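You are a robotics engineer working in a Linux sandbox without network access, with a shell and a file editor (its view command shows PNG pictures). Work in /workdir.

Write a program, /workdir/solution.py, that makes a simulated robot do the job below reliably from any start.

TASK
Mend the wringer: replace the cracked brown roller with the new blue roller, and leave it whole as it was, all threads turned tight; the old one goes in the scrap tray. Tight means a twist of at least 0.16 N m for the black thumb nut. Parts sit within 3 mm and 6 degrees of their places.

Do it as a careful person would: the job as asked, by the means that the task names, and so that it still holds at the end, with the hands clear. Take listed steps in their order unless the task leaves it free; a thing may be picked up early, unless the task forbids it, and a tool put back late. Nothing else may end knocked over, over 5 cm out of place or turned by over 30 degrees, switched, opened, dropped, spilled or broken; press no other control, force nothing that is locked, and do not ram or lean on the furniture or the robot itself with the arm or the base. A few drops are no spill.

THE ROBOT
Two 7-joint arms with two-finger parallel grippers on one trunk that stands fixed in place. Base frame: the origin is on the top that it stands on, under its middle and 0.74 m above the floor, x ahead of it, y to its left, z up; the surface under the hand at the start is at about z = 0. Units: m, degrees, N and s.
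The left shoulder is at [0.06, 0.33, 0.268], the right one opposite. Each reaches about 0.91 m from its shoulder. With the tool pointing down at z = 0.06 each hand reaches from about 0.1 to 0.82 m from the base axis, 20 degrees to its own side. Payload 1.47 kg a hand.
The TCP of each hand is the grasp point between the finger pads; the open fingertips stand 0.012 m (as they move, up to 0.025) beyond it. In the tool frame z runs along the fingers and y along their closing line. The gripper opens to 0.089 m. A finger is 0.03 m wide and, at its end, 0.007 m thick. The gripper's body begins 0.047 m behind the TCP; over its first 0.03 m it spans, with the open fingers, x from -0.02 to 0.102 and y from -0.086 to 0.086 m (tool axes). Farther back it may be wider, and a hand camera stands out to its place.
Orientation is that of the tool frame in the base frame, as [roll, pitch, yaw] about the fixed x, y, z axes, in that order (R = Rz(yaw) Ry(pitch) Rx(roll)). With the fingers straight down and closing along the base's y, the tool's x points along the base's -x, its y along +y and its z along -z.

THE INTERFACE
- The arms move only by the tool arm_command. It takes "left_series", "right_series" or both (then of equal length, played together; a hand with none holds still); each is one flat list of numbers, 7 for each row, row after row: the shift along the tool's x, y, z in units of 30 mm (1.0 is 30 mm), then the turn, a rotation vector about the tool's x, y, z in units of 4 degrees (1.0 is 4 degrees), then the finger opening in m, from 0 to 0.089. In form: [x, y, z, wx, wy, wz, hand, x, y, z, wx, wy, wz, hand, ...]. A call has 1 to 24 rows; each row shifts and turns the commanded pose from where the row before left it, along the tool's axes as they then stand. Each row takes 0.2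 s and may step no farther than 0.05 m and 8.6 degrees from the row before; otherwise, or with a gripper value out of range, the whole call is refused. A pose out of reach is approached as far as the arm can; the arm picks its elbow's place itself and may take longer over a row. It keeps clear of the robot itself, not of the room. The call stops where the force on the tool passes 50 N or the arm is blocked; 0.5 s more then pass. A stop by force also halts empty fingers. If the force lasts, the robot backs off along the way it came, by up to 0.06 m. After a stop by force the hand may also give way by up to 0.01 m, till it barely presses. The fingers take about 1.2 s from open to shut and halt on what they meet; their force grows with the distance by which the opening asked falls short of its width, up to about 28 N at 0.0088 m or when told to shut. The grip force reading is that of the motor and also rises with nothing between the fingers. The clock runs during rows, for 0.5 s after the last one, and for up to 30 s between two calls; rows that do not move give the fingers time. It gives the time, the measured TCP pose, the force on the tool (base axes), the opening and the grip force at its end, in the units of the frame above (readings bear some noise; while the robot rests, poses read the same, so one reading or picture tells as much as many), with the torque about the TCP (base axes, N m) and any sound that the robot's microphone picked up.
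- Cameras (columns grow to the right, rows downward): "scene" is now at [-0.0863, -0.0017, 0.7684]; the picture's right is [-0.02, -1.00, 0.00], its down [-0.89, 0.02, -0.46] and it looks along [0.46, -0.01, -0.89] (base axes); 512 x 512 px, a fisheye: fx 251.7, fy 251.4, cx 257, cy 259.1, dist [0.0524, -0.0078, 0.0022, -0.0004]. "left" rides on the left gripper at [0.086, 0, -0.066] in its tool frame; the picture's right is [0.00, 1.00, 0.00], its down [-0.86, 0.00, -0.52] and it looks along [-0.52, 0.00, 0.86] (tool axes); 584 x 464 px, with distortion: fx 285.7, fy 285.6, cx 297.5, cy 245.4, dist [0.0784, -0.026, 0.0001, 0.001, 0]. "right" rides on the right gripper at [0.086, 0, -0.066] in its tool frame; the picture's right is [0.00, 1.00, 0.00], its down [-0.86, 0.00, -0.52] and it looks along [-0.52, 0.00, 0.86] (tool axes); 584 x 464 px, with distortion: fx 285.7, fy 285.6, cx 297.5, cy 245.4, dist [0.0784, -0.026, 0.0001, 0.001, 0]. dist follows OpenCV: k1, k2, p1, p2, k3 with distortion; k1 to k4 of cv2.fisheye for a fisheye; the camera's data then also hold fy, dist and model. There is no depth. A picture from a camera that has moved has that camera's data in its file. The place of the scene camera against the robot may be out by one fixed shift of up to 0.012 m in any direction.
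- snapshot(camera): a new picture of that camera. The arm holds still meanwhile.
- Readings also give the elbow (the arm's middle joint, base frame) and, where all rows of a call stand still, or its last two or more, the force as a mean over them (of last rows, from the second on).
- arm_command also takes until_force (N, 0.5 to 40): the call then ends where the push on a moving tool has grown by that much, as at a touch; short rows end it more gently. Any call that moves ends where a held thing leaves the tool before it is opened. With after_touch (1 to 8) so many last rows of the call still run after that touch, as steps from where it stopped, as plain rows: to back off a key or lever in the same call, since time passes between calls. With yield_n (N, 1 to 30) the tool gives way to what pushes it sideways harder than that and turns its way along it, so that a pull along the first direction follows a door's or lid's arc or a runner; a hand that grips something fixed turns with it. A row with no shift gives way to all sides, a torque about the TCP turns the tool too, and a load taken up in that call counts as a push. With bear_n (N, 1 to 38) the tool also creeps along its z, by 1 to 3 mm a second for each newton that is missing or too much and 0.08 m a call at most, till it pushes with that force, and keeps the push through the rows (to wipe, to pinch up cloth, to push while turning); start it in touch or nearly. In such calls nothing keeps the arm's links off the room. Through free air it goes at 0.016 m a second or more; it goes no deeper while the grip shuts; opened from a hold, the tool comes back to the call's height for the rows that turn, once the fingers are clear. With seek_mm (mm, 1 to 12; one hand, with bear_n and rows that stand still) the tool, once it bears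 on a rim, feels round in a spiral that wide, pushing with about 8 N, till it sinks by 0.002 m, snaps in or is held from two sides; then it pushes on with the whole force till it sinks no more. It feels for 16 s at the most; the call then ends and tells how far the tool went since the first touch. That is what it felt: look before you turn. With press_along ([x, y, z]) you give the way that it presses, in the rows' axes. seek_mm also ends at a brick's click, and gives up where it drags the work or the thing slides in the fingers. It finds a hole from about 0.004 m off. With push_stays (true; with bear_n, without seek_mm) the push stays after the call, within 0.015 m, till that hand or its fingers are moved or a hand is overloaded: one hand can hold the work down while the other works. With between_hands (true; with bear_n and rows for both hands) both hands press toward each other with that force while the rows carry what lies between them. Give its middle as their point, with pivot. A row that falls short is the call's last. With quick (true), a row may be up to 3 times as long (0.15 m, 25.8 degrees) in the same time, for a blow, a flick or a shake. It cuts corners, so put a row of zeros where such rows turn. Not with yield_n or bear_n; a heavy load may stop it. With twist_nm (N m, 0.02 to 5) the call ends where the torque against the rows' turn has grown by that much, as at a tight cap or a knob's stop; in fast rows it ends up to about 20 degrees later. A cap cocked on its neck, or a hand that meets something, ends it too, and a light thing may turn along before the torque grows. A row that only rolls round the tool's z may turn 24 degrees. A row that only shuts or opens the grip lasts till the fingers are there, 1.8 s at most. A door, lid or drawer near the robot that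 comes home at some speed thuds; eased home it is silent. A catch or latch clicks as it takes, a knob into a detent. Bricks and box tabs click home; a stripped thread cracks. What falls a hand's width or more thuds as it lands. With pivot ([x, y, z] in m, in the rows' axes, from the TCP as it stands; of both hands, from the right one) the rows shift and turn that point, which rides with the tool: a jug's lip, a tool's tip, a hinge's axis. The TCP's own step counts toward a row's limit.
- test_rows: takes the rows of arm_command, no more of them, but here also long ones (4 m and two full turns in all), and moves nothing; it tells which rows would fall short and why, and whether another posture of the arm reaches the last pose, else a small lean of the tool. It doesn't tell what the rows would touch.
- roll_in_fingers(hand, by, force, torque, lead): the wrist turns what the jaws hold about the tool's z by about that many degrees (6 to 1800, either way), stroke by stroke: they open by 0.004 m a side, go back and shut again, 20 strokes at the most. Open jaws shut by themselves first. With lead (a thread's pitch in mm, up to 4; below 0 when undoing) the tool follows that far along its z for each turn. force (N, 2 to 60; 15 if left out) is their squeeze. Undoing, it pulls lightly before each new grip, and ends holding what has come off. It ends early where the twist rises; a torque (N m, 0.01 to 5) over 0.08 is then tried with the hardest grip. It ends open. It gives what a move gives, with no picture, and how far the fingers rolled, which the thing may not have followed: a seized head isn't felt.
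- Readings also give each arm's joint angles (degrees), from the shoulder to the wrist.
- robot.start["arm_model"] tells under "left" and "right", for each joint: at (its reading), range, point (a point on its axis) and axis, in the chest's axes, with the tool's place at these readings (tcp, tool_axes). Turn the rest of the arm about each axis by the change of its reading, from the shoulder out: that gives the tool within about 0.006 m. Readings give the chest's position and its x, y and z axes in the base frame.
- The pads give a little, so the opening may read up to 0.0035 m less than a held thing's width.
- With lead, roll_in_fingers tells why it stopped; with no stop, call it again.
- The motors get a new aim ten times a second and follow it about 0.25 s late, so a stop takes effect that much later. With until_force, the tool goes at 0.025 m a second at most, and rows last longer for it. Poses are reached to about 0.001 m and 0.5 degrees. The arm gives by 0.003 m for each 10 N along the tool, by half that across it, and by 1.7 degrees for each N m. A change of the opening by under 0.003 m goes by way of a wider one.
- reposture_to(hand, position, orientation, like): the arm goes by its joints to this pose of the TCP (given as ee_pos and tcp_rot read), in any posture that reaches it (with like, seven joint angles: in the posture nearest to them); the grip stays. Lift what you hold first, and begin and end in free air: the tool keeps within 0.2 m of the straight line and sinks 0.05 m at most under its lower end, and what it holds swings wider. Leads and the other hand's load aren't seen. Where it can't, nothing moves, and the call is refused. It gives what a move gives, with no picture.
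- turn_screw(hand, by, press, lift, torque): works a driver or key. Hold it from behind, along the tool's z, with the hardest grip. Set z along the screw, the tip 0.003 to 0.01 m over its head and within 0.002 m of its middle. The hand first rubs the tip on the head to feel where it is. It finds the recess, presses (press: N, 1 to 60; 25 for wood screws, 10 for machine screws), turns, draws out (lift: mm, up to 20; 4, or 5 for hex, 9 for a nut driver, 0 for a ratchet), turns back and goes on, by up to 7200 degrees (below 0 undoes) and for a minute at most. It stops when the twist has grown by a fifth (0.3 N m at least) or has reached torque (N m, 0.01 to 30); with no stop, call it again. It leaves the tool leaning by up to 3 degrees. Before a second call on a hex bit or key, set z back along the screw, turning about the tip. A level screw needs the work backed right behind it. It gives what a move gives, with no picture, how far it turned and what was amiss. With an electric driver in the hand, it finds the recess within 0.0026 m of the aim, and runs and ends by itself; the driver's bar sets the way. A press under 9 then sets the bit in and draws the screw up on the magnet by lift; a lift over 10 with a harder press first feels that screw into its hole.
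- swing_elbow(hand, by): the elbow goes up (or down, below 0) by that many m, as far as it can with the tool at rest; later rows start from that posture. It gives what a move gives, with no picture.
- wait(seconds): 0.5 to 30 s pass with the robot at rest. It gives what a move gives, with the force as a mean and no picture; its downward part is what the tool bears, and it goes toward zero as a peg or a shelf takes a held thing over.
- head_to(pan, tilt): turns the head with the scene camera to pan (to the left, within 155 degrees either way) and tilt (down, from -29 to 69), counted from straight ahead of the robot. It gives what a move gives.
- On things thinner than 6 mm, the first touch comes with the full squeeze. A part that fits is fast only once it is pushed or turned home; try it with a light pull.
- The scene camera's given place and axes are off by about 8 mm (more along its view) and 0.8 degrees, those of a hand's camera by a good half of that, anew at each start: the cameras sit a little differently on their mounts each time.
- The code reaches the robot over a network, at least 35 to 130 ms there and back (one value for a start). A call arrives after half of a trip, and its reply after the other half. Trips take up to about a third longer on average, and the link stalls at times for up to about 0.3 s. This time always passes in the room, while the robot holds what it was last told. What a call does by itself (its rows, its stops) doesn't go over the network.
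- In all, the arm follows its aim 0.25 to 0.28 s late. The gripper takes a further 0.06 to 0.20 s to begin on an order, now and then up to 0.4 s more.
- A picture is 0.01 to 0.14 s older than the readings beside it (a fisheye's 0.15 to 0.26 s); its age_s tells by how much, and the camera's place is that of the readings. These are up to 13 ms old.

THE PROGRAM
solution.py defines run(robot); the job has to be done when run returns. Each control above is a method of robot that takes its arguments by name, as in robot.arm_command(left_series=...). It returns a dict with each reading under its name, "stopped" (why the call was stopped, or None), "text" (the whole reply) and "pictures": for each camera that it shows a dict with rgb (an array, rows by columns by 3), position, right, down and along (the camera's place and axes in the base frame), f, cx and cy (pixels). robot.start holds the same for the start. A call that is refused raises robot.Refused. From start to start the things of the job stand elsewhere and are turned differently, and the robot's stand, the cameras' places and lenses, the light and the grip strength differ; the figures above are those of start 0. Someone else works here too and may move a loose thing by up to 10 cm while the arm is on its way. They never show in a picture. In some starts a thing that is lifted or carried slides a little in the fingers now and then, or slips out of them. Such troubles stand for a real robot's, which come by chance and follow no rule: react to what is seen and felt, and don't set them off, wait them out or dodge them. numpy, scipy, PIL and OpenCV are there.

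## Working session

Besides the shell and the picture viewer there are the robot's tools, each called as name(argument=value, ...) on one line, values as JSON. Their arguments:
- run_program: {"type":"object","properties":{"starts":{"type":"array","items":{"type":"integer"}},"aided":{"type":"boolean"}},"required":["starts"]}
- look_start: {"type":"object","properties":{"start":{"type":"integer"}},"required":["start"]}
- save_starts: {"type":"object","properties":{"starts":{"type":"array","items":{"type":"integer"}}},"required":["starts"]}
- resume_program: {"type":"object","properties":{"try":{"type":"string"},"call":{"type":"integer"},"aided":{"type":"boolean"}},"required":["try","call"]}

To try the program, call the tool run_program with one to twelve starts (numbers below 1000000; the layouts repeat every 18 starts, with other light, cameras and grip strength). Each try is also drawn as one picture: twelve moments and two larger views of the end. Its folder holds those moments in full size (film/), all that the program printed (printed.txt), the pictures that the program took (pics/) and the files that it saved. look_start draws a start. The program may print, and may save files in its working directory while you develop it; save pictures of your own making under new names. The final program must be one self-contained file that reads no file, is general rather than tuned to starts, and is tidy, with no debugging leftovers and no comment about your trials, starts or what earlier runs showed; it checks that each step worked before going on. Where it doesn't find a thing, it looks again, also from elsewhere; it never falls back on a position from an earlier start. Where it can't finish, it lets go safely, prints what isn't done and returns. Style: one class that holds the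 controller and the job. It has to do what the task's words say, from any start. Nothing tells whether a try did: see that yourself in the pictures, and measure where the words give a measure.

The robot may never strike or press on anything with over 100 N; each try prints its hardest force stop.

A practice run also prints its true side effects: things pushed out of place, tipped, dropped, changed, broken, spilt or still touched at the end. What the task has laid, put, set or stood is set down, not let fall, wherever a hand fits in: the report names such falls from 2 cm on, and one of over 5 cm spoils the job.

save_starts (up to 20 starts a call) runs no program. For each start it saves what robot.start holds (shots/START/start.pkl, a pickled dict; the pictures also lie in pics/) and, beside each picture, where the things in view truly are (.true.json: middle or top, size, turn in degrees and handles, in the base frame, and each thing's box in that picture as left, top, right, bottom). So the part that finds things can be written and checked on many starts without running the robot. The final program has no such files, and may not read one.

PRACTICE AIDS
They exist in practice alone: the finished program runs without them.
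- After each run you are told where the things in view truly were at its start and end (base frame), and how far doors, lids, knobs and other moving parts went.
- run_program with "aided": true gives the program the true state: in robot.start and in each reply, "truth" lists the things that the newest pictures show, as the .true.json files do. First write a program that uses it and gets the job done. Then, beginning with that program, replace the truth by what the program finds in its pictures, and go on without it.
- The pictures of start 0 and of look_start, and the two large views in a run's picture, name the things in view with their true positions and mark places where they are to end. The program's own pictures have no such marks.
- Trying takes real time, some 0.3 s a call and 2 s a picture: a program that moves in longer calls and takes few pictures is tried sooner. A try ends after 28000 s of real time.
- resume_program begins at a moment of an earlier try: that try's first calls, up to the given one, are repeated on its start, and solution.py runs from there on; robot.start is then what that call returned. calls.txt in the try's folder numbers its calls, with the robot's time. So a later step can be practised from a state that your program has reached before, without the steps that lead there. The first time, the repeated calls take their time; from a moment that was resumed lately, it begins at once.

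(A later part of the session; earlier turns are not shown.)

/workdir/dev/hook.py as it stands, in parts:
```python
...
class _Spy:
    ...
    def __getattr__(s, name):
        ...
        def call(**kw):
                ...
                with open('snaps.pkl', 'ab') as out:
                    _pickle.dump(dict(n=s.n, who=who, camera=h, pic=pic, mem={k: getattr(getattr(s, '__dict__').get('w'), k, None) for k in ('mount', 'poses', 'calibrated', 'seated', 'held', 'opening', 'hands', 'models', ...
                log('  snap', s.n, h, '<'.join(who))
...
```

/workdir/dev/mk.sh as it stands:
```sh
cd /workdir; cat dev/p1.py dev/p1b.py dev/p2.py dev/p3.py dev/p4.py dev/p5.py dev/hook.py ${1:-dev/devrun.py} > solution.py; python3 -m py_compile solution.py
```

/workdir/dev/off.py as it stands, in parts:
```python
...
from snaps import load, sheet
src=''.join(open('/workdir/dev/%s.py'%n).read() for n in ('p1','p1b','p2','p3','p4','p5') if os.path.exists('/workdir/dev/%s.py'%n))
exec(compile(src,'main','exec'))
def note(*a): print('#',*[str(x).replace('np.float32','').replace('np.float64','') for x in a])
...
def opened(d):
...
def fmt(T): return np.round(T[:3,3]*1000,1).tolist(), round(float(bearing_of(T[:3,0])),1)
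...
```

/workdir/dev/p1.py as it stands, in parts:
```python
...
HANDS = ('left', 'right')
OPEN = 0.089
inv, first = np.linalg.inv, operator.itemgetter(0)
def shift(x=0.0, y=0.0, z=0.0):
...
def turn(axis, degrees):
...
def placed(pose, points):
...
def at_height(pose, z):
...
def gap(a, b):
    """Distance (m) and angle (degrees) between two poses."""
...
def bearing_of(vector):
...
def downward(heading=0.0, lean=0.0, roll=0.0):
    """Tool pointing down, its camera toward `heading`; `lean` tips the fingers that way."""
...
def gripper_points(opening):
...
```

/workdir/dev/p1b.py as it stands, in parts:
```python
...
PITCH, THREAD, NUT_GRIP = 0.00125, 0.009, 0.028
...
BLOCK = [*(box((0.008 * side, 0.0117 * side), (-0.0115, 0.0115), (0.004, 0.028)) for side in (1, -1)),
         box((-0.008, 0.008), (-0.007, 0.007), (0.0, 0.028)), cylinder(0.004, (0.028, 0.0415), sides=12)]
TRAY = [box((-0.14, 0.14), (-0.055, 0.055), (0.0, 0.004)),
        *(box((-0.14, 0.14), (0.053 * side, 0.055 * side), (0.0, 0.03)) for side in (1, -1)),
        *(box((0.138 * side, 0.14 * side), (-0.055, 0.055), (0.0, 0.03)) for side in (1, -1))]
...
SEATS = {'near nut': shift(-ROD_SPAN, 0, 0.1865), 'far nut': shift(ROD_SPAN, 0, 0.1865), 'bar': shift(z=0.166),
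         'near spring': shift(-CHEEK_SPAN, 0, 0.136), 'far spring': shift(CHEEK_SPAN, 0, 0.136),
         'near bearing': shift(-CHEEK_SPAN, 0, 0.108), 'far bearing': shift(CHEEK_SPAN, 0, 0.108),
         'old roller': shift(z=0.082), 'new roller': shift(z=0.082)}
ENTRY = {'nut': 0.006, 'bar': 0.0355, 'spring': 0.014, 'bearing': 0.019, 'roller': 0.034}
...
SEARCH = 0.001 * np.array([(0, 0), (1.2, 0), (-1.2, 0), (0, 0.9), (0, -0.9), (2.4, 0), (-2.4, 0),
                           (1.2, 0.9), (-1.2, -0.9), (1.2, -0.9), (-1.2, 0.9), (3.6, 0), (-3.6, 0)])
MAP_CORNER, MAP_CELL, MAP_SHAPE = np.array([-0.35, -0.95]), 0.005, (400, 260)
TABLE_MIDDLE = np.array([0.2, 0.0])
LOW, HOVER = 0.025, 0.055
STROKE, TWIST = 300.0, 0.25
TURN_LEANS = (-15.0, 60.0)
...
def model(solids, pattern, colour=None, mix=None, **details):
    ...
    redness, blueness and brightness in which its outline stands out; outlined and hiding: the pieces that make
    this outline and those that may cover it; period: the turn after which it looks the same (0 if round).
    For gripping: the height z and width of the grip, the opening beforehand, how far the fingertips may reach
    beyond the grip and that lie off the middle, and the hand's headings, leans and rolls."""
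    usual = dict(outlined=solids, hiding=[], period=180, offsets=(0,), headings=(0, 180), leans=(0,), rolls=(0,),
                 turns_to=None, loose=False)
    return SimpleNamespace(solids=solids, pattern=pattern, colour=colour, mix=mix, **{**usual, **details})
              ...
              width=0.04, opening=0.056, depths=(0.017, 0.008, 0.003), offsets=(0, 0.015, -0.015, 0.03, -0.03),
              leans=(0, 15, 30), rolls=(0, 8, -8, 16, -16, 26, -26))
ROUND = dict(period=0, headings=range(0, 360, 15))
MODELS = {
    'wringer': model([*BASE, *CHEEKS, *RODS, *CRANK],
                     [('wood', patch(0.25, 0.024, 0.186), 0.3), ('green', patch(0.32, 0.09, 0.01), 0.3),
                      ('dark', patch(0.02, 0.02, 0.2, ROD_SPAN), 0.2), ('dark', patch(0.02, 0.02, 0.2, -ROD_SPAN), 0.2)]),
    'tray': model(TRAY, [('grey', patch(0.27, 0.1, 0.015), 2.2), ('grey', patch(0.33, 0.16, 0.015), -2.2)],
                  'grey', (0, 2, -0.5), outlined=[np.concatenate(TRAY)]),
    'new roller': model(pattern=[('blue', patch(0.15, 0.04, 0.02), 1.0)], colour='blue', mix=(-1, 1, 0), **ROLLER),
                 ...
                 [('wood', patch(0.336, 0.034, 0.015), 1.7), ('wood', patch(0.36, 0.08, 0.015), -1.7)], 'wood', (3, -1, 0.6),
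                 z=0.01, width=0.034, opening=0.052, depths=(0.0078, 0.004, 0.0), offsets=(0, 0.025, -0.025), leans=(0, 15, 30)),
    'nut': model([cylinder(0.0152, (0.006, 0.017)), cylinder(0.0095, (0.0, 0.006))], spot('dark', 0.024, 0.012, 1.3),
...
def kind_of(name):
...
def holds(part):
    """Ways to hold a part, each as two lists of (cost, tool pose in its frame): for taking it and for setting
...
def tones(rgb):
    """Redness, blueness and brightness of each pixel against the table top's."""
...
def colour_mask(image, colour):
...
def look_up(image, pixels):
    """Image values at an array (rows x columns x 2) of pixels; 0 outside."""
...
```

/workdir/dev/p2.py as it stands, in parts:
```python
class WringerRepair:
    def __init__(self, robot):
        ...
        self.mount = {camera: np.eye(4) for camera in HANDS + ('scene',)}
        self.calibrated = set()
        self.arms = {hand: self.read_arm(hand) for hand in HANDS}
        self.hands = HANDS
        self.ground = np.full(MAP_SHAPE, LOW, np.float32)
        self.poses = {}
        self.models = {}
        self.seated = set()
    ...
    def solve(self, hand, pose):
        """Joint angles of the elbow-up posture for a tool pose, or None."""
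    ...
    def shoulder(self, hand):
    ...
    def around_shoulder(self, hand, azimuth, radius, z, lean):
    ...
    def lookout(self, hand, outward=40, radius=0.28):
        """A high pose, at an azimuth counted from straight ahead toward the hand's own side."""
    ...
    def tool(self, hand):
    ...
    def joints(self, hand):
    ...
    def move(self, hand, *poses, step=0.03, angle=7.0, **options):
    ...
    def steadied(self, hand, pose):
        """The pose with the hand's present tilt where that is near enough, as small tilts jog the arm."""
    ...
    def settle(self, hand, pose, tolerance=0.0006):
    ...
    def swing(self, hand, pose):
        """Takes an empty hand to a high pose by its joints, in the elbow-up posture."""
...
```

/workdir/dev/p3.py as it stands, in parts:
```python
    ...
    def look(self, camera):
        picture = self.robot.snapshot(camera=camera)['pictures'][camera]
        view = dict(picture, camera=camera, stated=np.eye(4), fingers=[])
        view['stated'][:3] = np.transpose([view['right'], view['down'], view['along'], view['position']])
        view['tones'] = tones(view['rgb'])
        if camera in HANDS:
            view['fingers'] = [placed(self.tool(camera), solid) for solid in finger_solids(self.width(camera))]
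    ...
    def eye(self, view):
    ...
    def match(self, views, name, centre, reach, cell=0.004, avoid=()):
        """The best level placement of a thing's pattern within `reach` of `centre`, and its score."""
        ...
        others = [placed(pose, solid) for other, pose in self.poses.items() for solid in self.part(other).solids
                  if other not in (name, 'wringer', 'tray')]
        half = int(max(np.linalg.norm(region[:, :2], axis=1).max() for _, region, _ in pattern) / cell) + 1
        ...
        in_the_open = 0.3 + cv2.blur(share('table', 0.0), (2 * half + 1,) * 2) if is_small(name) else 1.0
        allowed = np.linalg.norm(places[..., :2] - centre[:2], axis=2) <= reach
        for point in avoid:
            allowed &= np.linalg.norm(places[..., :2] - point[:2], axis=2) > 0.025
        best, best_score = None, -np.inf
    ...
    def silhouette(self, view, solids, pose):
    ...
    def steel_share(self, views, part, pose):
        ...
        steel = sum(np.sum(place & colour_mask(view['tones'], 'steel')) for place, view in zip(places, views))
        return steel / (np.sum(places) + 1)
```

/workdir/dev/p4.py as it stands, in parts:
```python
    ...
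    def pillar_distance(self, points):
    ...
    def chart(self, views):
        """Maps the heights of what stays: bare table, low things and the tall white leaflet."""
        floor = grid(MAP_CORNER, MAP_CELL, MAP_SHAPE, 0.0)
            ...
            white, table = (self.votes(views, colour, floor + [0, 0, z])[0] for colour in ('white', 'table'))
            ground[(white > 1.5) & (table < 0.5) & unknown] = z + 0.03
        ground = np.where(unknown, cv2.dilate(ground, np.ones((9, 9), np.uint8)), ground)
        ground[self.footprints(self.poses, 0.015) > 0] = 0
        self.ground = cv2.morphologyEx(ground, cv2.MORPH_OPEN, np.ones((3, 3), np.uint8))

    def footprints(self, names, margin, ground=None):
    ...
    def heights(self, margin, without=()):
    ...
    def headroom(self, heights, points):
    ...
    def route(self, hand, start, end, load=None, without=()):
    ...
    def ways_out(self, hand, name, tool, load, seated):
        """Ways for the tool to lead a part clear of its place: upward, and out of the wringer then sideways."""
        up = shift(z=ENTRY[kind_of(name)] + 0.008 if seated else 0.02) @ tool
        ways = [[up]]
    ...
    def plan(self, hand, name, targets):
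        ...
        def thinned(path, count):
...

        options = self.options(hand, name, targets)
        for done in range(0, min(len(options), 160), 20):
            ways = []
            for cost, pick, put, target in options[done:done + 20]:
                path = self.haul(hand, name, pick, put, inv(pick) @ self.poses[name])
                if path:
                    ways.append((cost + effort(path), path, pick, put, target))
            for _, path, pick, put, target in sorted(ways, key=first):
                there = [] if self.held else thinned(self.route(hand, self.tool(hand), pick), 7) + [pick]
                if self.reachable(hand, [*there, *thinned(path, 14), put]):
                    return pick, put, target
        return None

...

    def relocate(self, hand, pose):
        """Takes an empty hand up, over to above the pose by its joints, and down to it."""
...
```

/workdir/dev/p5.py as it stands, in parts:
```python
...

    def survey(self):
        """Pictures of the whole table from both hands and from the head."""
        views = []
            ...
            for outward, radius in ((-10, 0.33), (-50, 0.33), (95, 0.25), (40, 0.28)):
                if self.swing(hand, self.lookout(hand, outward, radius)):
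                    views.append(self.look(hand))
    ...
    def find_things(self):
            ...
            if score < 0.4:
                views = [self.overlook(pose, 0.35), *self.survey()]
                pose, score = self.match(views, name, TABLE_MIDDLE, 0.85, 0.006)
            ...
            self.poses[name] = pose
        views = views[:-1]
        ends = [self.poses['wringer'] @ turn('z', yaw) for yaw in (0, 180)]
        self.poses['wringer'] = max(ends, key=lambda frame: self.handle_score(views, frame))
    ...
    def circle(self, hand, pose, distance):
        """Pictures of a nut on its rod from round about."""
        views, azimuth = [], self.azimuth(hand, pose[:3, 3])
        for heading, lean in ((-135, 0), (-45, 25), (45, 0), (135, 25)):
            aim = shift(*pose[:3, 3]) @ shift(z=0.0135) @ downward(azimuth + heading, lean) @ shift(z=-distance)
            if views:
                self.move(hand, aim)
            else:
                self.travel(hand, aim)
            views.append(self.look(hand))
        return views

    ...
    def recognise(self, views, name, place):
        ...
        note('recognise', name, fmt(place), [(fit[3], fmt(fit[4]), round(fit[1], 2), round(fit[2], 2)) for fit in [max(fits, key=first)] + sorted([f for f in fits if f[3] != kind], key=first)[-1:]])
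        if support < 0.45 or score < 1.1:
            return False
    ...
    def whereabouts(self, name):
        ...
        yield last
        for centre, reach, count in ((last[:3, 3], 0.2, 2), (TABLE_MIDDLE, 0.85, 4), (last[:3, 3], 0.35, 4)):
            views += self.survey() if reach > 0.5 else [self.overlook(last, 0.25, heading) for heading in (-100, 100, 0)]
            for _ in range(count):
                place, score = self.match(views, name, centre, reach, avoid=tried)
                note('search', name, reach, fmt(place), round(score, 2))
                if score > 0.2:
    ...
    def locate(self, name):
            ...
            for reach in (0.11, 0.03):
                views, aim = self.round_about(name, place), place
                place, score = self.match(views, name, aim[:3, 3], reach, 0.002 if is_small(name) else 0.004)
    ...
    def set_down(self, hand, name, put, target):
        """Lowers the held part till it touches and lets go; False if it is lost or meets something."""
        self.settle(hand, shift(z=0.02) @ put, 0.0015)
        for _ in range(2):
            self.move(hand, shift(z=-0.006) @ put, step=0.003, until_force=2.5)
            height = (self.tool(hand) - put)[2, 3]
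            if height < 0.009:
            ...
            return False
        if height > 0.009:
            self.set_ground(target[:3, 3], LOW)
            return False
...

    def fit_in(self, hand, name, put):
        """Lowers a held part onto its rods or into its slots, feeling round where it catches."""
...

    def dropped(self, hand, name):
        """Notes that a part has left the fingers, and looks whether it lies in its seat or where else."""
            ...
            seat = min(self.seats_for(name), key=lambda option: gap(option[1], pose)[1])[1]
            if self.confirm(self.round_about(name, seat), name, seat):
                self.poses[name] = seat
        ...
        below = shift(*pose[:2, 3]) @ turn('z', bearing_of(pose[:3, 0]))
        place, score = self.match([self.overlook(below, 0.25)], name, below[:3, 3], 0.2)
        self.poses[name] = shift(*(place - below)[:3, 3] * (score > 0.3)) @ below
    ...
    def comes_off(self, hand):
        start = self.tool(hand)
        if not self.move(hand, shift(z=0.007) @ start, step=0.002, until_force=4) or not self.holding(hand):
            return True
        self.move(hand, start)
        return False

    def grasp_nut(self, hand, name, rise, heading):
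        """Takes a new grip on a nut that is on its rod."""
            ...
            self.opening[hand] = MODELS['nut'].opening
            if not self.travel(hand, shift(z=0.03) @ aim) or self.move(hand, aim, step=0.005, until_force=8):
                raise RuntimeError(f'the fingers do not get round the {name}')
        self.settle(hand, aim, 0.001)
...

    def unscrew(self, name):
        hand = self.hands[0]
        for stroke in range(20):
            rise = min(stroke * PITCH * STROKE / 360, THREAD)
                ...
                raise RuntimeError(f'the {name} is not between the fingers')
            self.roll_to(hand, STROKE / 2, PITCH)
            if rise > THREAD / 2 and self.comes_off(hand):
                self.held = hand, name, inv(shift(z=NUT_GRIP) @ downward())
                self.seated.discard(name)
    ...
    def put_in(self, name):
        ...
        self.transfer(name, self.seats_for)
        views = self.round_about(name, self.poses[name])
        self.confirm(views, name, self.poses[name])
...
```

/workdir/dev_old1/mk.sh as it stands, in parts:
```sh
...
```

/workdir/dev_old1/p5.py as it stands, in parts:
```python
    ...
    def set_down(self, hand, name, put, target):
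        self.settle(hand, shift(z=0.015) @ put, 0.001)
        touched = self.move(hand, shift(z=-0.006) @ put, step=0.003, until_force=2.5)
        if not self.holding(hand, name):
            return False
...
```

```bash
cd /workdir; grep "^#" runs/016_start100/log.txt | cut -c1-200
```

```text
# [{'name': 'pressure bar', 'centre': [0.196, 0.32, 0.22], 'size': [0.336, 0.034, 0.02], 'yaw': -90.0, 'tilt': 0, 'foot_top_z': [0.209, 0.23]}]
# case 0 0 0 
#    [-0.6, -0.2, 34.7] y-0.1 F[-0.1, 0.4, -1.3] T[0.0, 0.0, -0.04]
#    [0.4, -0.2, 33.3] y0.0 F[0.4, -0.5, -1.8] T[0.0, 0.01, 0.01]
#    [-0.3, 0.3, 30.6] y0.0 F[-0.3, 0.5, -1.5] T[-0.04, 0.02, -0.02]
#    [-0.1, 0.4, 28.2] y0.0 F[-0.3, 0.0, -0.9] T[-0.03, -0.01, 0.0]
#    wait F[0.2, 0.5, -1.1] T[0.01, -0.02, 0.02]
# case 1 0 0 
#    [1.4, 0.1, 36.3] y-0.2 F[-0.6, -0.3, -0.7] T[-0.18, 0.05, -0.14]
#    [1.2, -0.2, 32.0] y-0.1 F[-1.0, -0.2, -1.2] T[-0.05, 0.01, -0.1]
#    [0.7, 0.6, 31.3] y0.2 F[-1.4, -0.1, -1.2] T[-0.05, 0.05, -0.16]
#    [1.2, -0.3, 28.0] y0.0 F[-1.7, 0.8, -2.1] T[0.0, 0.04, -0.16]
#    wait F[-1.6, -1.5, -1.5] T[-0.07, 0.04, -0.16]
# case -1 0 0 
#    [-0.7, 0.1, 34.9] y0.1 F[0.8, 0.6, -1.0] T[0.02, -0.02, -0.09]
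#    [-1.1, -0.6, 34.0] y0.2 F[2.4, 0.9, -1.5] T[0.06, -0.12, -0.14]
#    [-1.1, 0.2, 30.4] y0.1 F[3.1, -0.5, -0.4] T[0.06, -0.06, -0.19]
#    [-1.0, 0.1, 28.7] y0.1 F[3.9, 0.4, 0.1] T[-0.03, -0.07, -0.01]
#    wait F[4.0, -0.2, -1.6] T[-0.04, -0.11, 0.02]
# case 0 1.2 0 
#    [0.0, 0.4, 36.0] y-0.1 F[0.8, -1.4, 1.9] T[0.17, 0.01, 0.0]
#    [0.1, 0.6, 32.0] y-0.1 F[-0.3, -4.0, -0.1] T[-0.04, 0.02, 0.0]
#    [0.2, 0.7, 31.5] y-0.1 F[0.0, -6.3, 0.7] T[-0.05, 0.01, 0.03]
#    [0.1, 0.6, 28.4] y0.5 F[0.2, -5.8, 0.5] T[-0.04, 0.0, -0.09]
#    wait F[0.6, -6.5, -0.8] T[-0.02, 0.01, -0.08]
# case 0 -1.2 0 
#    [0.0, -0.6, 34.1] y-0.2 F[-0.9, -1.1, -1.3] T[-0.01, 0.0, 0.05]
#    [0.3, -1.1, 33.2] y-0.1 F[-0.1, 2.9, -1.5] T[0.09, 0.01, -0.02]
#    [0.4, -1.3, 31.3] y-0.1 F[0.2, 2.5, -1.5] T[0.25, -0.01, 0.03]
#    [0.2, -0.7, 27.9] y0.2 F[1.1, 3.2, -1.3] T[0.13, -0.04, -0.12]
#    wait F[0.2, 3.8, -1.2] T[0.16, -0.01, -0.05]
# case -1.8 0 0 
#    [-2.0, 0.2, 35.6] y-0.3 F[1.9, 0.3, -1.0] T[0.02, -0.07, -0.31]
#    [-0.9, 0.4, 32.4] y0.1 F[2.8, 0.7, -0.4] T[0.08, -0.07, -0.39]
#    [-1.8, -0.1, 32.2] y-0.0 F[4.5, 1.1, 0.9] T[0.0, -0.1, -0.47]
#    [-2.0, -0.5, 29.5] y0.4 F[1.4, 3.6, 5.4] T[-0.22, -0.08, -0.38]
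#    wait F[2.3, 2.5, 4.5] T[-0.23, -0.07, -0.33]
# case 1.8 0 0 
#    [1.9, -0.5, 35.1] y-0.0 F[-2.7, 0.6, -0.4] T[0.11, 0.08, 0.32]
#    [2.1, 0.1, 32.6] y-0.1 F[-1.7, 0.4, -2.3] T[-0.02, -0.01, 0.18]
#    [1.5, 0.5, 31.0] y-0.1 F[-1.5, -0.3, -2.1] T[0.05, 0.09, 0.31]
#    [2.6, -0.6, 28.9] y-0.1 F[-3.0, 1.2, 1.2] T[-0.06, 0.07, 0.29]
#    wait F[-2.7, 1.2, 1.8] T[-0.04, 0.04, 0.34]
# case 0 2.2 0 
#    [0.6, 1.0, 36.0] y0.2 F[-1.5, -12.1, 2.9] T[0.16, 0.04, 0.18]
#    [0.2, 1.0, 34.2] y0.1 F[-0.7, -13.8, 2.4] T[0.09, -0.01, 0.11]
#    [0.2, 1.2, 31.7] y0.0 F[-0.2, -15.7, 4.2] T[-0.01, 0.01, 0.08]
#    [0.3, 1.2, 28.8] y-0.0 F[2.4, -18.0, 3.6] T[-0.01, -0.03, 0.16]
#    wait F[2.2, -18.4, 3.2] T[-0.08, -0.01, 0.13]
# case 0 -2.2 0 
#    [-0.2, -2.1, 36.6] y0.2 F[0.0, 1.3, 4.7] T[0.35, -0.01, -0.07]
#    wait F[0.1, 1.2, 4.6] T[0.36, 0.01, -0.05]
# case 1.5 0 0.6 
#    [1.8, 0.1, 35.2] y0.6 F[0.4, 0.0, -1.1] T[-0.07, 0.02, -0.01]
#    [1.7, 0.0, 33.8] y0.6 F[0.0, 0.7, 0.4] T[-0.35, 0.03, 0.01]
#    wait F[-1.2, -0.3, 0.4] T[-0.37, 0.01, -0.01]
# case -1.5 0 0.6 
#    [-1.2, 0.0, 35.3] y0.7 F[0.9, 0.1, 0.8] T[0.43, -0.03, -0.16]
#    wait F[1.1, -0.4, 0.8] T[0.41, 0.02, -0.16]
# [{'name': 'pressure bar', 'centre': [0.193, 0.32, 0.218], 'size': [0.336, 0.034, 0.02], 'yaw': -89.0, 'tilt': 0, 'foot_top_z': [0.207, 0.228]}]
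```

```bash
cd /workdir && mkdir -p dev_old3 && cp dev/p*.py dev_old3/ && cat > /tmp/edit1.py <<'E'
import re
def sub(f, a, b, n=1):
    s = open('dev/%s.py' % f).read()
    assert s.count(a) == n, (f, a, s.count(a))
    open('dev/%s.py' % f, 'w').write(s.replace(a, b))

# sizes and models
sub('p1b', "LOW, HOVER = 0.025, 0.055\n", "LOW, WALL, HOVER = 0.025, 0.6, 0.055\n")
sub('p1b', """this outline and those that may cover it; period: the turn after which it looks the same (0 if round).
""", """this outline and those that may cover it; period: the turn after which it looks the same (0 if round);
    overhead: the height from which it is looked at.
""")
sub('p1b', """leans=(0,), rolls=(0,),
                 turns_to=None, loose=False)""", """leans=(0,), rolls=(0,),
                 overhead=0.08, turns_to=None, loose=False)""")
sub('p1b', "leans=(0, 15, 30), rolls=(0, 8, -8, 16, -16, 26, -26))", "leans=(0, 15, 30), rolls=(0, 8, -8, 16, -16, 26, -26), overhead=0.12)")
sub('p1b', "outlined=[np.concatenate(TRAY)]),", "outlined=[np.concatenate(TRAY)], overhead=0.2),")
sub('p1b', """z=0.01, width=0.034, opening=0.052, depths=(0.0078, 0.004, 0.0), offsets=(0, 0.025, -0.025), leans=(0, 15, 30)),""",
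 """overhead=0.2, z=0.01, width=0.034, opening=0.052, depths=(0.0078, 0.004, 0.0), offsets=(0, 0.025, -0.025),
                 leans=(0, 15, 30)),""")

# state
sub('p2', "        self.calibrated = set()\n", "        self.correction = np.eye(4)\n        self.calibrated = set()\n")
sub('p2', "        self.ground = np.full(MAP_SHAPE, LOW, np.float32)\n", "        self.ground = np.full(MAP_SHAPE, LOW, np.float32)\n        self.table = np.ones(MAP_SHAPE, bool)\n")

# vision
sub('p3', """        view = dict(picture, camera=camera, stated=np.eye(4), fingers=[])
        view['stated'][:3] = np.transpose([view['right'], view['down'], view['along'], view['position']])
        view['tones'] = tones(view['rgb'])
""", """        stated = np.eye(4)
        stated[:3] = np.transpose([picture[key] for key in ('right', 'down', 'along', 'position')])
        view = dict(picture, camera=camera, stated=self.correction @ stated, tones=tones(picture['rgb']), fingers=[])
""")
sub('p3', "if other not in (name, 'wringer', 'tray')]", "if other not in (name, 'wringer', 'tray') and name != 'tray']")
sub('p3', """        allowed = np.linalg.norm(places[..., :2] - centre[:2], axis=2) <= reach
""", """        allowed = np.linalg.norm(places[..., :2] - centre[:2], axis=2) <= reach
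        allowed &= look_up(self.table, (places[..., :2] - MAP_CORNER) / MAP_CELL) > 0.5
""")
sub('p3', """        return steel / (np.sum(places) + 1)
""", """        return steel / (np.sum(places) + 1)

    def brass_shift(self, view, pose):
        \"\"\"By how many pixels the ends of a bearing between the fingers are off from where they should be.\"\"\"
        drawn = self.silhouette(view, BLOCK, pose)
        shown = colour_mask(view['tones'], 'brass') & cv2.dilate(drawn, np.ones((51, 1), np.uint8))
        expected, found = (np.flatnonzero(mask.sum(1) > 2) for mask in (drawn, shown))
        return np.abs(found[[0, -1]] - expected[[0, -1]]).mean() if len(found) else np.inf
""")

# room
sub('p4', """Maps the heights of what stays: bare table, low things and the tall white leaflet.""",
 """Maps the heights of what stays: bare table, low things, the tall white leaflet and what lies beyond.""")
sub('p4', """            ground[(white > 1.5) & (table < 0.5) & unknown] = z + 0.03
        ground = np.where(unknown, cv2.dilate(ground, np.ones((9, 9), np.uint8)), ground)
        ground[self.footprints(self.poses, 0.015) > 0] = 0
        self.ground = cv2.morphologyEx(ground, cv2.MORPH_OPEN, np.ones((3, 3), np.uint8))
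""", """            ground[(white > 1.5) & (table < 0.5) & unknown & top] = z + 0.045
        ground = np.where(unknown, cv2.dilate(ground, np.ones((9, 45), np.uint8), anchor=(40, 4)), ground)
        ground[~top & (self.pillar_distance(floor) > 0.5)] = WALL
        ground[self.footprints(self.poses, 0.015) > 0] = 0
        self.ground = cv2.morphologyEx(ground, cv2.MORPH_OPEN, np.ones((3, 3), np.uint8))
        self.table = top & (self.ground <= LOW)
""")
sub('p4', "ENTRY[kind_of(name)] + 0.008 if seated", "ENTRY[kind_of(name)] + 0.015 if seated")
sub('p4', """        options = self.options(hand, name, targets)
        for done in range(0, min(len(options), 160), 20):
            ways = []
            for cost, pick, put, target in options[done:done + 20]:
""", """        barred = set()
        options = (option for option in self.options(hand, name, targets) if option[1].tobytes() not in barred)
        for _ in range(8):
            ways = []
            for cost, pick, put, target in itertools.islice(options, 20):
""")
sub('p4', """            for _, path, pick, put, target in sorted(ways, key=first):
                there = [] if self.held else thinned(self.route(hand, self.tool(hand), pick), 7) + [pick]
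                if self.reachable(hand, [*there, *thinned(path, 14), put]):
                    return pick, put, target
""", """            for _, path, pick, put, target in (way for way in sorted(ways, key=first) if way[2].tobytes() not in barred):
                there = [] if self.held else thinned(self.route(hand, self.tool(hand), pick), 7) + [pick]
                if self.reachable(hand, [*there, *thinned(path, 14), put]):
                    return pick, put, target
                if there and not self.reachable(hand, there):
                    barred.add(pick.tobytes())
""")
s = open('dev/p4.py').read()
s = s[:s.index("    def relocate(")] + '''    def rise(self, hand):
        here = self.tool(hand)
        for outward in (0.0, 0.1):
            away = turn('z', self.azimuth(hand, here[:3, 3]))[:3, 0] * outward
            self.move(hand, shift(*away) @ at_height(here, max(here[2, 3], 0.36)), step=0.045)
            if self.tool(hand)[2, 3] > 0.34:
                break

    def glide(self, hand, pose):
        """Takes an empty hand over all things to a pose; True if it strikes something on the way and gives up."""
        struck = 'force' in (self.move(hand, *self.route(hand, self.tool(hand), pose), pose, step=0.04) or '')
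        if struck:
            self.rise(hand)
        return struck

    def relocate(self, hand, pose):
        """Takes an empty hand up, over to above the pose by its joints, and down to it."""
        self.rise(hand)
        if self.swing(hand, at_height(pose, max(pose[2, 3], 0.36))):
            self.move(hand, pose, step=0.04)
        else:
            self.swing(hand, self.around_shoulder(hand, self.azimuth(hand, pose[:3, 3]), 0.35, 0.38, 0))
            self.glide(hand, pose)

    def travel(self, hand, pose):
        """Takes an empty hand to a pose that is open from above, with the arm in its usual posture."""
        usual = self.solve(hand, self.tool(hand))
        if usual is not None and np.abs(usual - self.joints(hand)).max() < 25 and self.glide(hand, pose):
            return False
        if gap(self.tool(hand), pose)[0] > 0.006 or gap(self.tool(hand), pose)[1] > 2:
            self.relocate(hand, pose)
        return gap(self.tool(hand), pose)[0] < 0.006

    def stow(self, hand):
        if gap(self.tool(hand), self.lookout(hand))[0] > 0.02:
            self.relocate(hand, self.lookout(hand))

    def vantage(self, hand, point, height, heading=0.0, lean=0.0):
        """A free pose for the open hand over a point."""
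        radius = np.clip(np.linalg.norm(point[:2] - self.shoulder(hand)), 0.2 if heading else 0.27, 0.55)
        pose = self.around_shoulder(hand, self.azimuth(hand, point), radius, 0.0, 0)
        pose = pose @ turn('z', -heading) @ turn('y', min(max(radius - 0.27, 0) * 150, lean))
        needed = 0.03 - self.headroom(self.heights(0.02), placed(pose, gripper_points(OPEN)))
        return shift(z=max(needed, point[2] + height)) @ pose

    def hover(self, hand, point, height):
        """Puts the other hand away and brings this one, open, over a point."""
        self.stow(HANDS[1 - HANDS.index(hand)])
        self.opening[hand] = OPEN
        self.travel(hand, self.vantage(hand, point, height))

    def round_about(self, pose, height, lean=0.0):
        """Pictures of a place from three sides."""
        hand, views = self.nearest_hand(pose), []
        self.hover(hand, pose[:3, 3], height)
        for heading in (-120, 120, 0):
            self.glide(hand, self.vantage(hand, pose[:3, 3], height, heading, lean))
            views.append(self.look(hand))
        return views

    def nearest_hand(self, pose):
        near = np.linalg.norm(pose[:2, 3] - self.shoulder(self.hands[0])) < 0.6
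        return self.hands[0] if near else min(HANDS, key=lambda hand: np.linalg.norm(pose[:2, 3] - self.shoulder(hand)))
'''
open('dev/p4.py', 'w').write(s)

# finding
sub('p5', "views = [self.overlook(pose, 0.35), *self.survey()]", "views = self.survey(0.08) + views")
sub('p5', '''    def survey(self):
        """Pictures of the whole table from both hands and from the head."""''', '''    def survey(self, farther=0.0):
        """Pictures of the whole table from both hands and from the head."""''')
sub('p5', "self.lookout(hand, outward, radius))", "self.lookout(hand, outward, radius + farther))")
sub('p5', "        views = views[:-1]\n", "        views = [view for view in views if view['camera'] in HANDS]\n")
sub('p5', """        views, azimuth = [], self.azimuth(hand, pose[:3, 3])
        for heading, lean in ((-135, 0), (-45, 25), (45, 0), (135, 25)):
            aim = shift(*pose[:3, 3]) @ shift(z=0.0135) @ downward(azimuth + heading, lean) @ shift(z=-distance)
            if views:
                self.move(hand, aim)
            else:
                self.travel(hand, aim)
            views.append(self.look(hand))
""", """        def aim(heading, lean):
            return shift(*pose[:3, 3]) @ shift(z=0.0135) @ downward(azimuth + heading, lean) @ shift(z=-distance)

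        views, azimuth = [], self.azimuth(hand, pose[:3, 3])
        self.travel(hand, aim(0, 0))
        for heading, lean in ((-135, 0), (-45, 25), (45, 0), (135, 25)):
            self.move(hand, aim(heading, lean))
            views.append(self.look(hand))
""")
sub('p5', "if support < 0.45 or score < 1.1:", "if support < 0.3 or score < 1.1:")
sub('p5', """        for centre, reach, count in ((last[:3, 3], 0.2, 2), (TABLE_MIDDLE, 0.85, 4), (last[:3, 3], 0.35, 4)):
            views += self.survey() if reach > 0.5 else [self.overlook(last, 0.25, heading) for heading in (-100, 100, 0)]
            for _ in range(count):
                place, score = self.match(views, name, centre, reach, avoid=tried)
""", """        for centre, reach, count in ((last, 0.2, 2), (self.poses['wringer'], 0.68, 4), (last, 0.35, 4)):
            views += self.survey() if reach > 0.5 else self.round_about(last, 0.25, 20)
            for _ in range(count):
                place, score = self.match(views, name, centre[:3, 3], reach, avoid=tried)
""")
sub('p5', "views, aim = self.round_about(name, place), place", "views, aim = self.round_about(place, self.part(name).overhead), place")
sub('p5', "self.confirm(self.round_about(name, seat), name, seat)", "self.confirm(self.round_about(seat, self.part(name).overhead), name, seat)")
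sub('p5', "self.match([self.overlook(below, 0.25)], name, below[:3, 3], 0.2)", "self.match(self.round_about(below, 0.25, 20), name, below[:3, 3], 0.2)")
sub('p5', "views = self.round_about(name, self.poses[name])", "views = self.round_about(self.poses[name], self.part(name).overhead)")

# fitting in
s = open('dev/p5.py').read()
a, b = s.index("    def fit_in("), s.index("    def dropped(")
s = s[:a] + '''    def lower(self, hand, aim, entry):
        """Lowers a held part toward the tool pose `aim`, in short steps as long as one end may catch and tilt it."""
        def tilting():
            return self.tool(hand)[:3, 1] @ self.state[hand + '_ft_torque']

        free = tilting()
        for height in np.arange(entry + 0.006, entry / 2, -0.005):
            stopped = self.move(hand, self.steadied(hand, shift(z=height) @ aim), step=0.002, until_force=8)
            if stopped or abs(tilting() - free) > 0.3:
                note('caught', bool(stopped), round(tilting() - free, 2))
                return
        for force in (3, 8):
            self.move(hand, self.steadied(hand, shift(z=-0.007) @ aim), step=0.003, until_force=force)
            if (self.tool(hand) - aim)[2, 3] < 0.0015:
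                return

    def askew(self, hand, name):
        """Whether a held bearing has slid too far in the fingers to go into its slot."""
        if kind_of(name) != 'bearing':
            return False
        pixels = self.brass_shift(self.look(hand), self.tool(hand) @ self.held[2])
        note('askew', name, pixels)
        return pixels > 7

    def fit_in(self, hand, name, put):
        """Lowers a held part onto its rods or into its slots, feeling round where it catches."""
        entry, fingers = ENTRY[kind_of(name)], turn('z', bearing_of(put[:3, 1]) - 90)
        if kind_of(name) == 'nut':
            put = shift(z=self.sag(hand, name)) @ put
        for offset in SEARCH:
            aim = shift(*fingers[:3, :2] @ offset) @ put
            self.settle(hand, shift(z=entry + 0.012) @ aim, 0.0008)
            if not self.holding(hand) or self.askew(hand, name):
                return False
            self.lower(hand, aim, entry)
            height = (self.tool(hand) - put)[2, 3]
            note('fit in', name, np.round(offset, 4), round(1000 * height, 1), np.round(1000 * (self.tool(hand) - aim)[:2, 3], 1))
            if not self.holding(hand) or height < min(0.007, entry / 2):
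                return self.holding(hand)
        return False

''' + s[b:]
open('dev/p5.py', 'w').write(s)

# nuts
sub('p5', """            if not self.travel(hand, shift(z=0.03) @ aim) or self.move(hand, aim, step=0.005, until_force=8):
""", """            if (not self.travel(hand, self.on_rod(hand, name, rise + 0.03, 0)) or self.roll_to(hand, heading)
                    or self.move(hand, aim, step=0.005, until_force=8)):
""")
sub('p5', """    def unscrew(self, name):
        hand = self.hands[0]
""", """    def recentre(self, name, grips):
        \"\"\"Corrects what the cameras tell by the tool poses at which the fingers were shut on a nut on its rod.\"\"\"
        rod = placed(self.poses['wringer'], SEATS[name][:3, 3])
        misses = [tool[:2, 1] @ (placed(tool, [0, 0, NUT_GRIP - MODELS['nut'].z]) - rod)[:2] for tool in grips]
        change = shift(*np.linalg.lstsq([tool[:2, 1] for tool in grips], misses, rcond=0.1)[0])
        self.correction = change @ self.correction
        self.poses = {thing: change @ pose for thing, pose in self.poses.items()}
        note('recentre', fmt(change), fmt(self.poses['wringer']))

    def unscrew(self, name):
        hand, grips = self.hands[0], []
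""")
sub('p5', """            self.roll_to(hand, STROKE / 2, PITCH)
            if rise > THREAD / 2 and self.comes_off(hand):
""", """            start = self.tool(hand)
            self.roll_to(hand, STROKE / 2, PITCH)
            if rise < THREAD / 2:
                grips += [start, self.tool(hand)]
            elif self.comes_off(hand):
                self.recentre(name, grips)
""")
E
python3 /tmp/edit1.py && sed -i "s/('mount', 'poses', 'calibrated'/('mount', 'correction', 'poses', 'calibrated'/" dev/hook.py && sh dev/mk.sh && grep -n "overlook" dev/p*.py; cat > dev/t22.py <<'E'
exec(open('/workdir/dev/off.py').read())
ims=[]
for d in ['012_start18','012_start100','012_start25','012_start116','011_start22','011_start29','012_start19','012_start105','011_start20']:
    w,view,r=opened('runs/'+d)
    V=[view(i) for i in range(1,9)]; view(10); w.mount={k:np.eye(4) for k in w.mount}; w.poses={k:w.poses[k] for k in ('wringer','tray','new roller')}; w.chart(V)
    im=np.uint8(np.dstack([np.minimum(w.ground*800,255),w.table*90+(w.ground==0)*60,w.footprints(w.poses,0)*1200]))
    ims.append(np.ascontiguousarray(np.rot90(im[:,:],1)[:,::-1]))
sheet(ims,3,1.2)
E
python3 dev/t22.py; cat > dev/t24.py <<'E'
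exec(open('/workdir/dev/off.py').read())
w0,view0,r0=opened('runs/012_start19'); view0(45); ims=[]
for d in ('014_start19','015_start19'):
    w,view,r=opened('runs/'+d)
    for n in (1,2):
        v=view(n); w.mount=w0.mount; w.calibrated=w0.calibrated
        part=MODELS['bearing']; grasp=inv(holds(part)[0][0][0][1]); pose=v['tool']@grasp
        print(d,w.brass_shift(v,pose))
w,view,r=opened('runs/012_start25'); V=[view(n) for n in (31,32,33)]; p,s=w.match(V,'tray',w.poses['tray'][:3,3],0.11); print(fmt(p),s,w.recognise(V,'tray',p))
E
python3 dev/t24.py
```

```text
014_start19 16.0
014_start19 16.5
015_start19 2.5
015_start19 2.5
# recognise tray ([325.0, -280.7, 0.0], 3.0) [('tray', ([313.0, -280.9, 0.0], 179.7), (0.62), (0.76))]
([325.0, -280.7, 0.0], 3.0) 0.532416820526123 True
```

View /tmp/m.png

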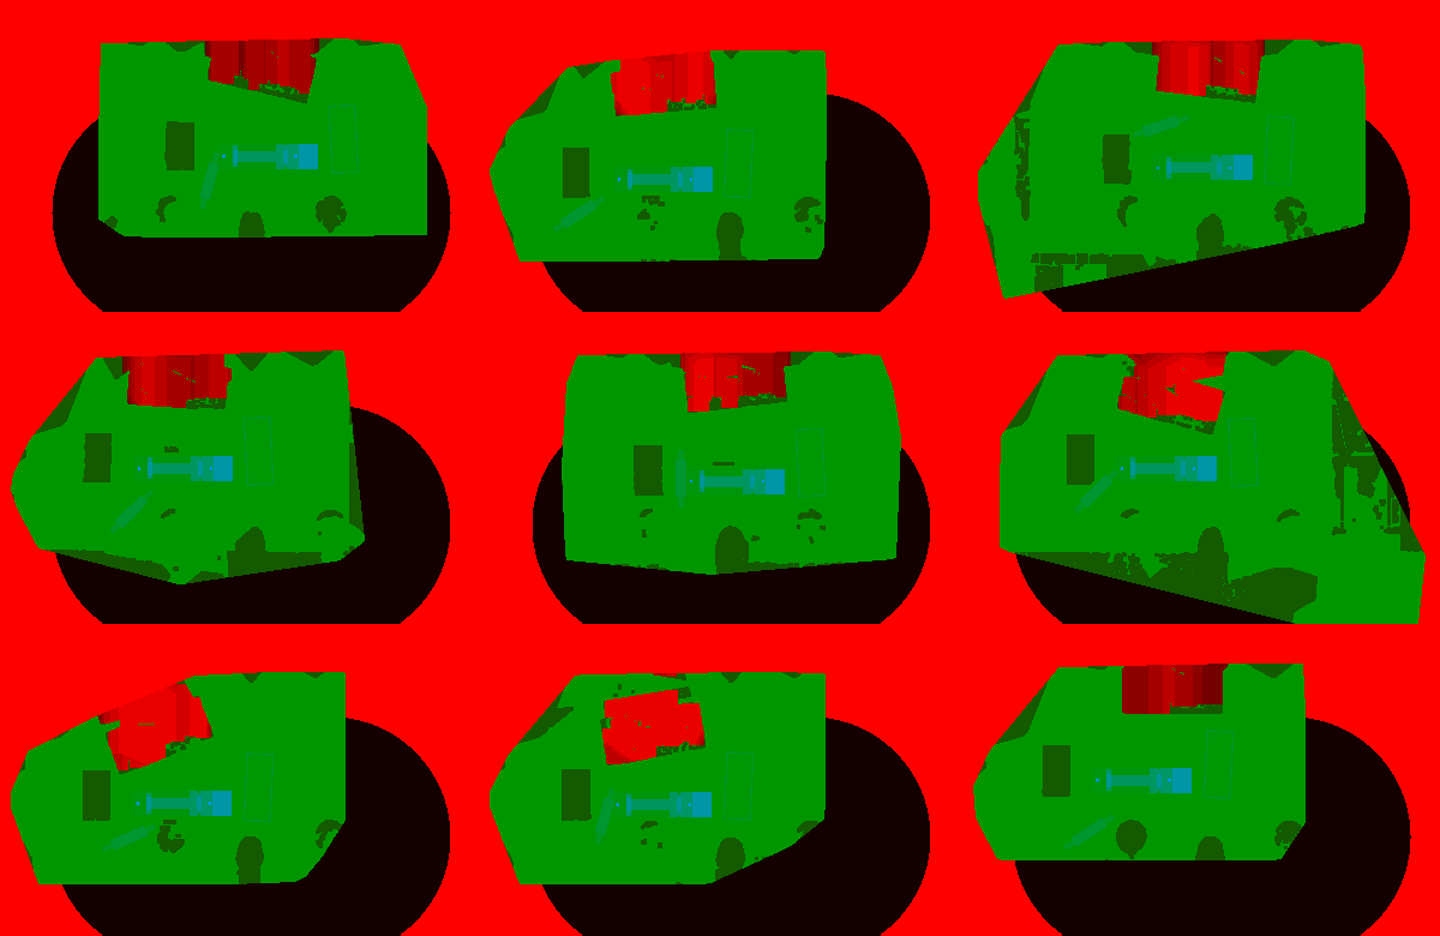

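```bash
cd /workdir && cat > /tmp/sub.py <<'E'
def sub(f, a, b, n=1):
    s = open('/workdir/dev/%s.py' % f).read()
    assert s.count(a) == n, (f, a, s.count(a))
    open('/workdir/dev/%s.py' % f, 'w').write(s.replace(a, b))
E
cp /tmp/sub.py dev/sub.py; python3 - <<'E'
exec(open('/workdir/dev/sub.py').read())
sub('p1b', "LOW, WALL, HOVER = 0.025, 0.6, 0.055\n", "LOW, TALL, WALL, HOVER = 0.025, 0.29, 0.6, 0.055\n")
sub('p4', "& unknown & top] = z + 0.045", "& unknown & top] = TALL")
sub('p5', """            self.move(hand, shift(z=-0.006) @ put, step=0.003, until_force=2.5)
""", """            touched = self.move(hand, shift(z=-0.006) @ put, step=0.003, until_force=2.5)
""")
sub('p5', "        if height > 0.009:\n", "        if height > 0.009 or not touched:\n")
sub('p5', "False if it is lost or meets something.", "False if it is lost or does not meet the table.")
E
grep -h "^# set down" runs/01[12]_*/log.txt | awk '{print $NF}' | sort | uniq -c; sh dev/mk.sh
```

```text
     80 True
```

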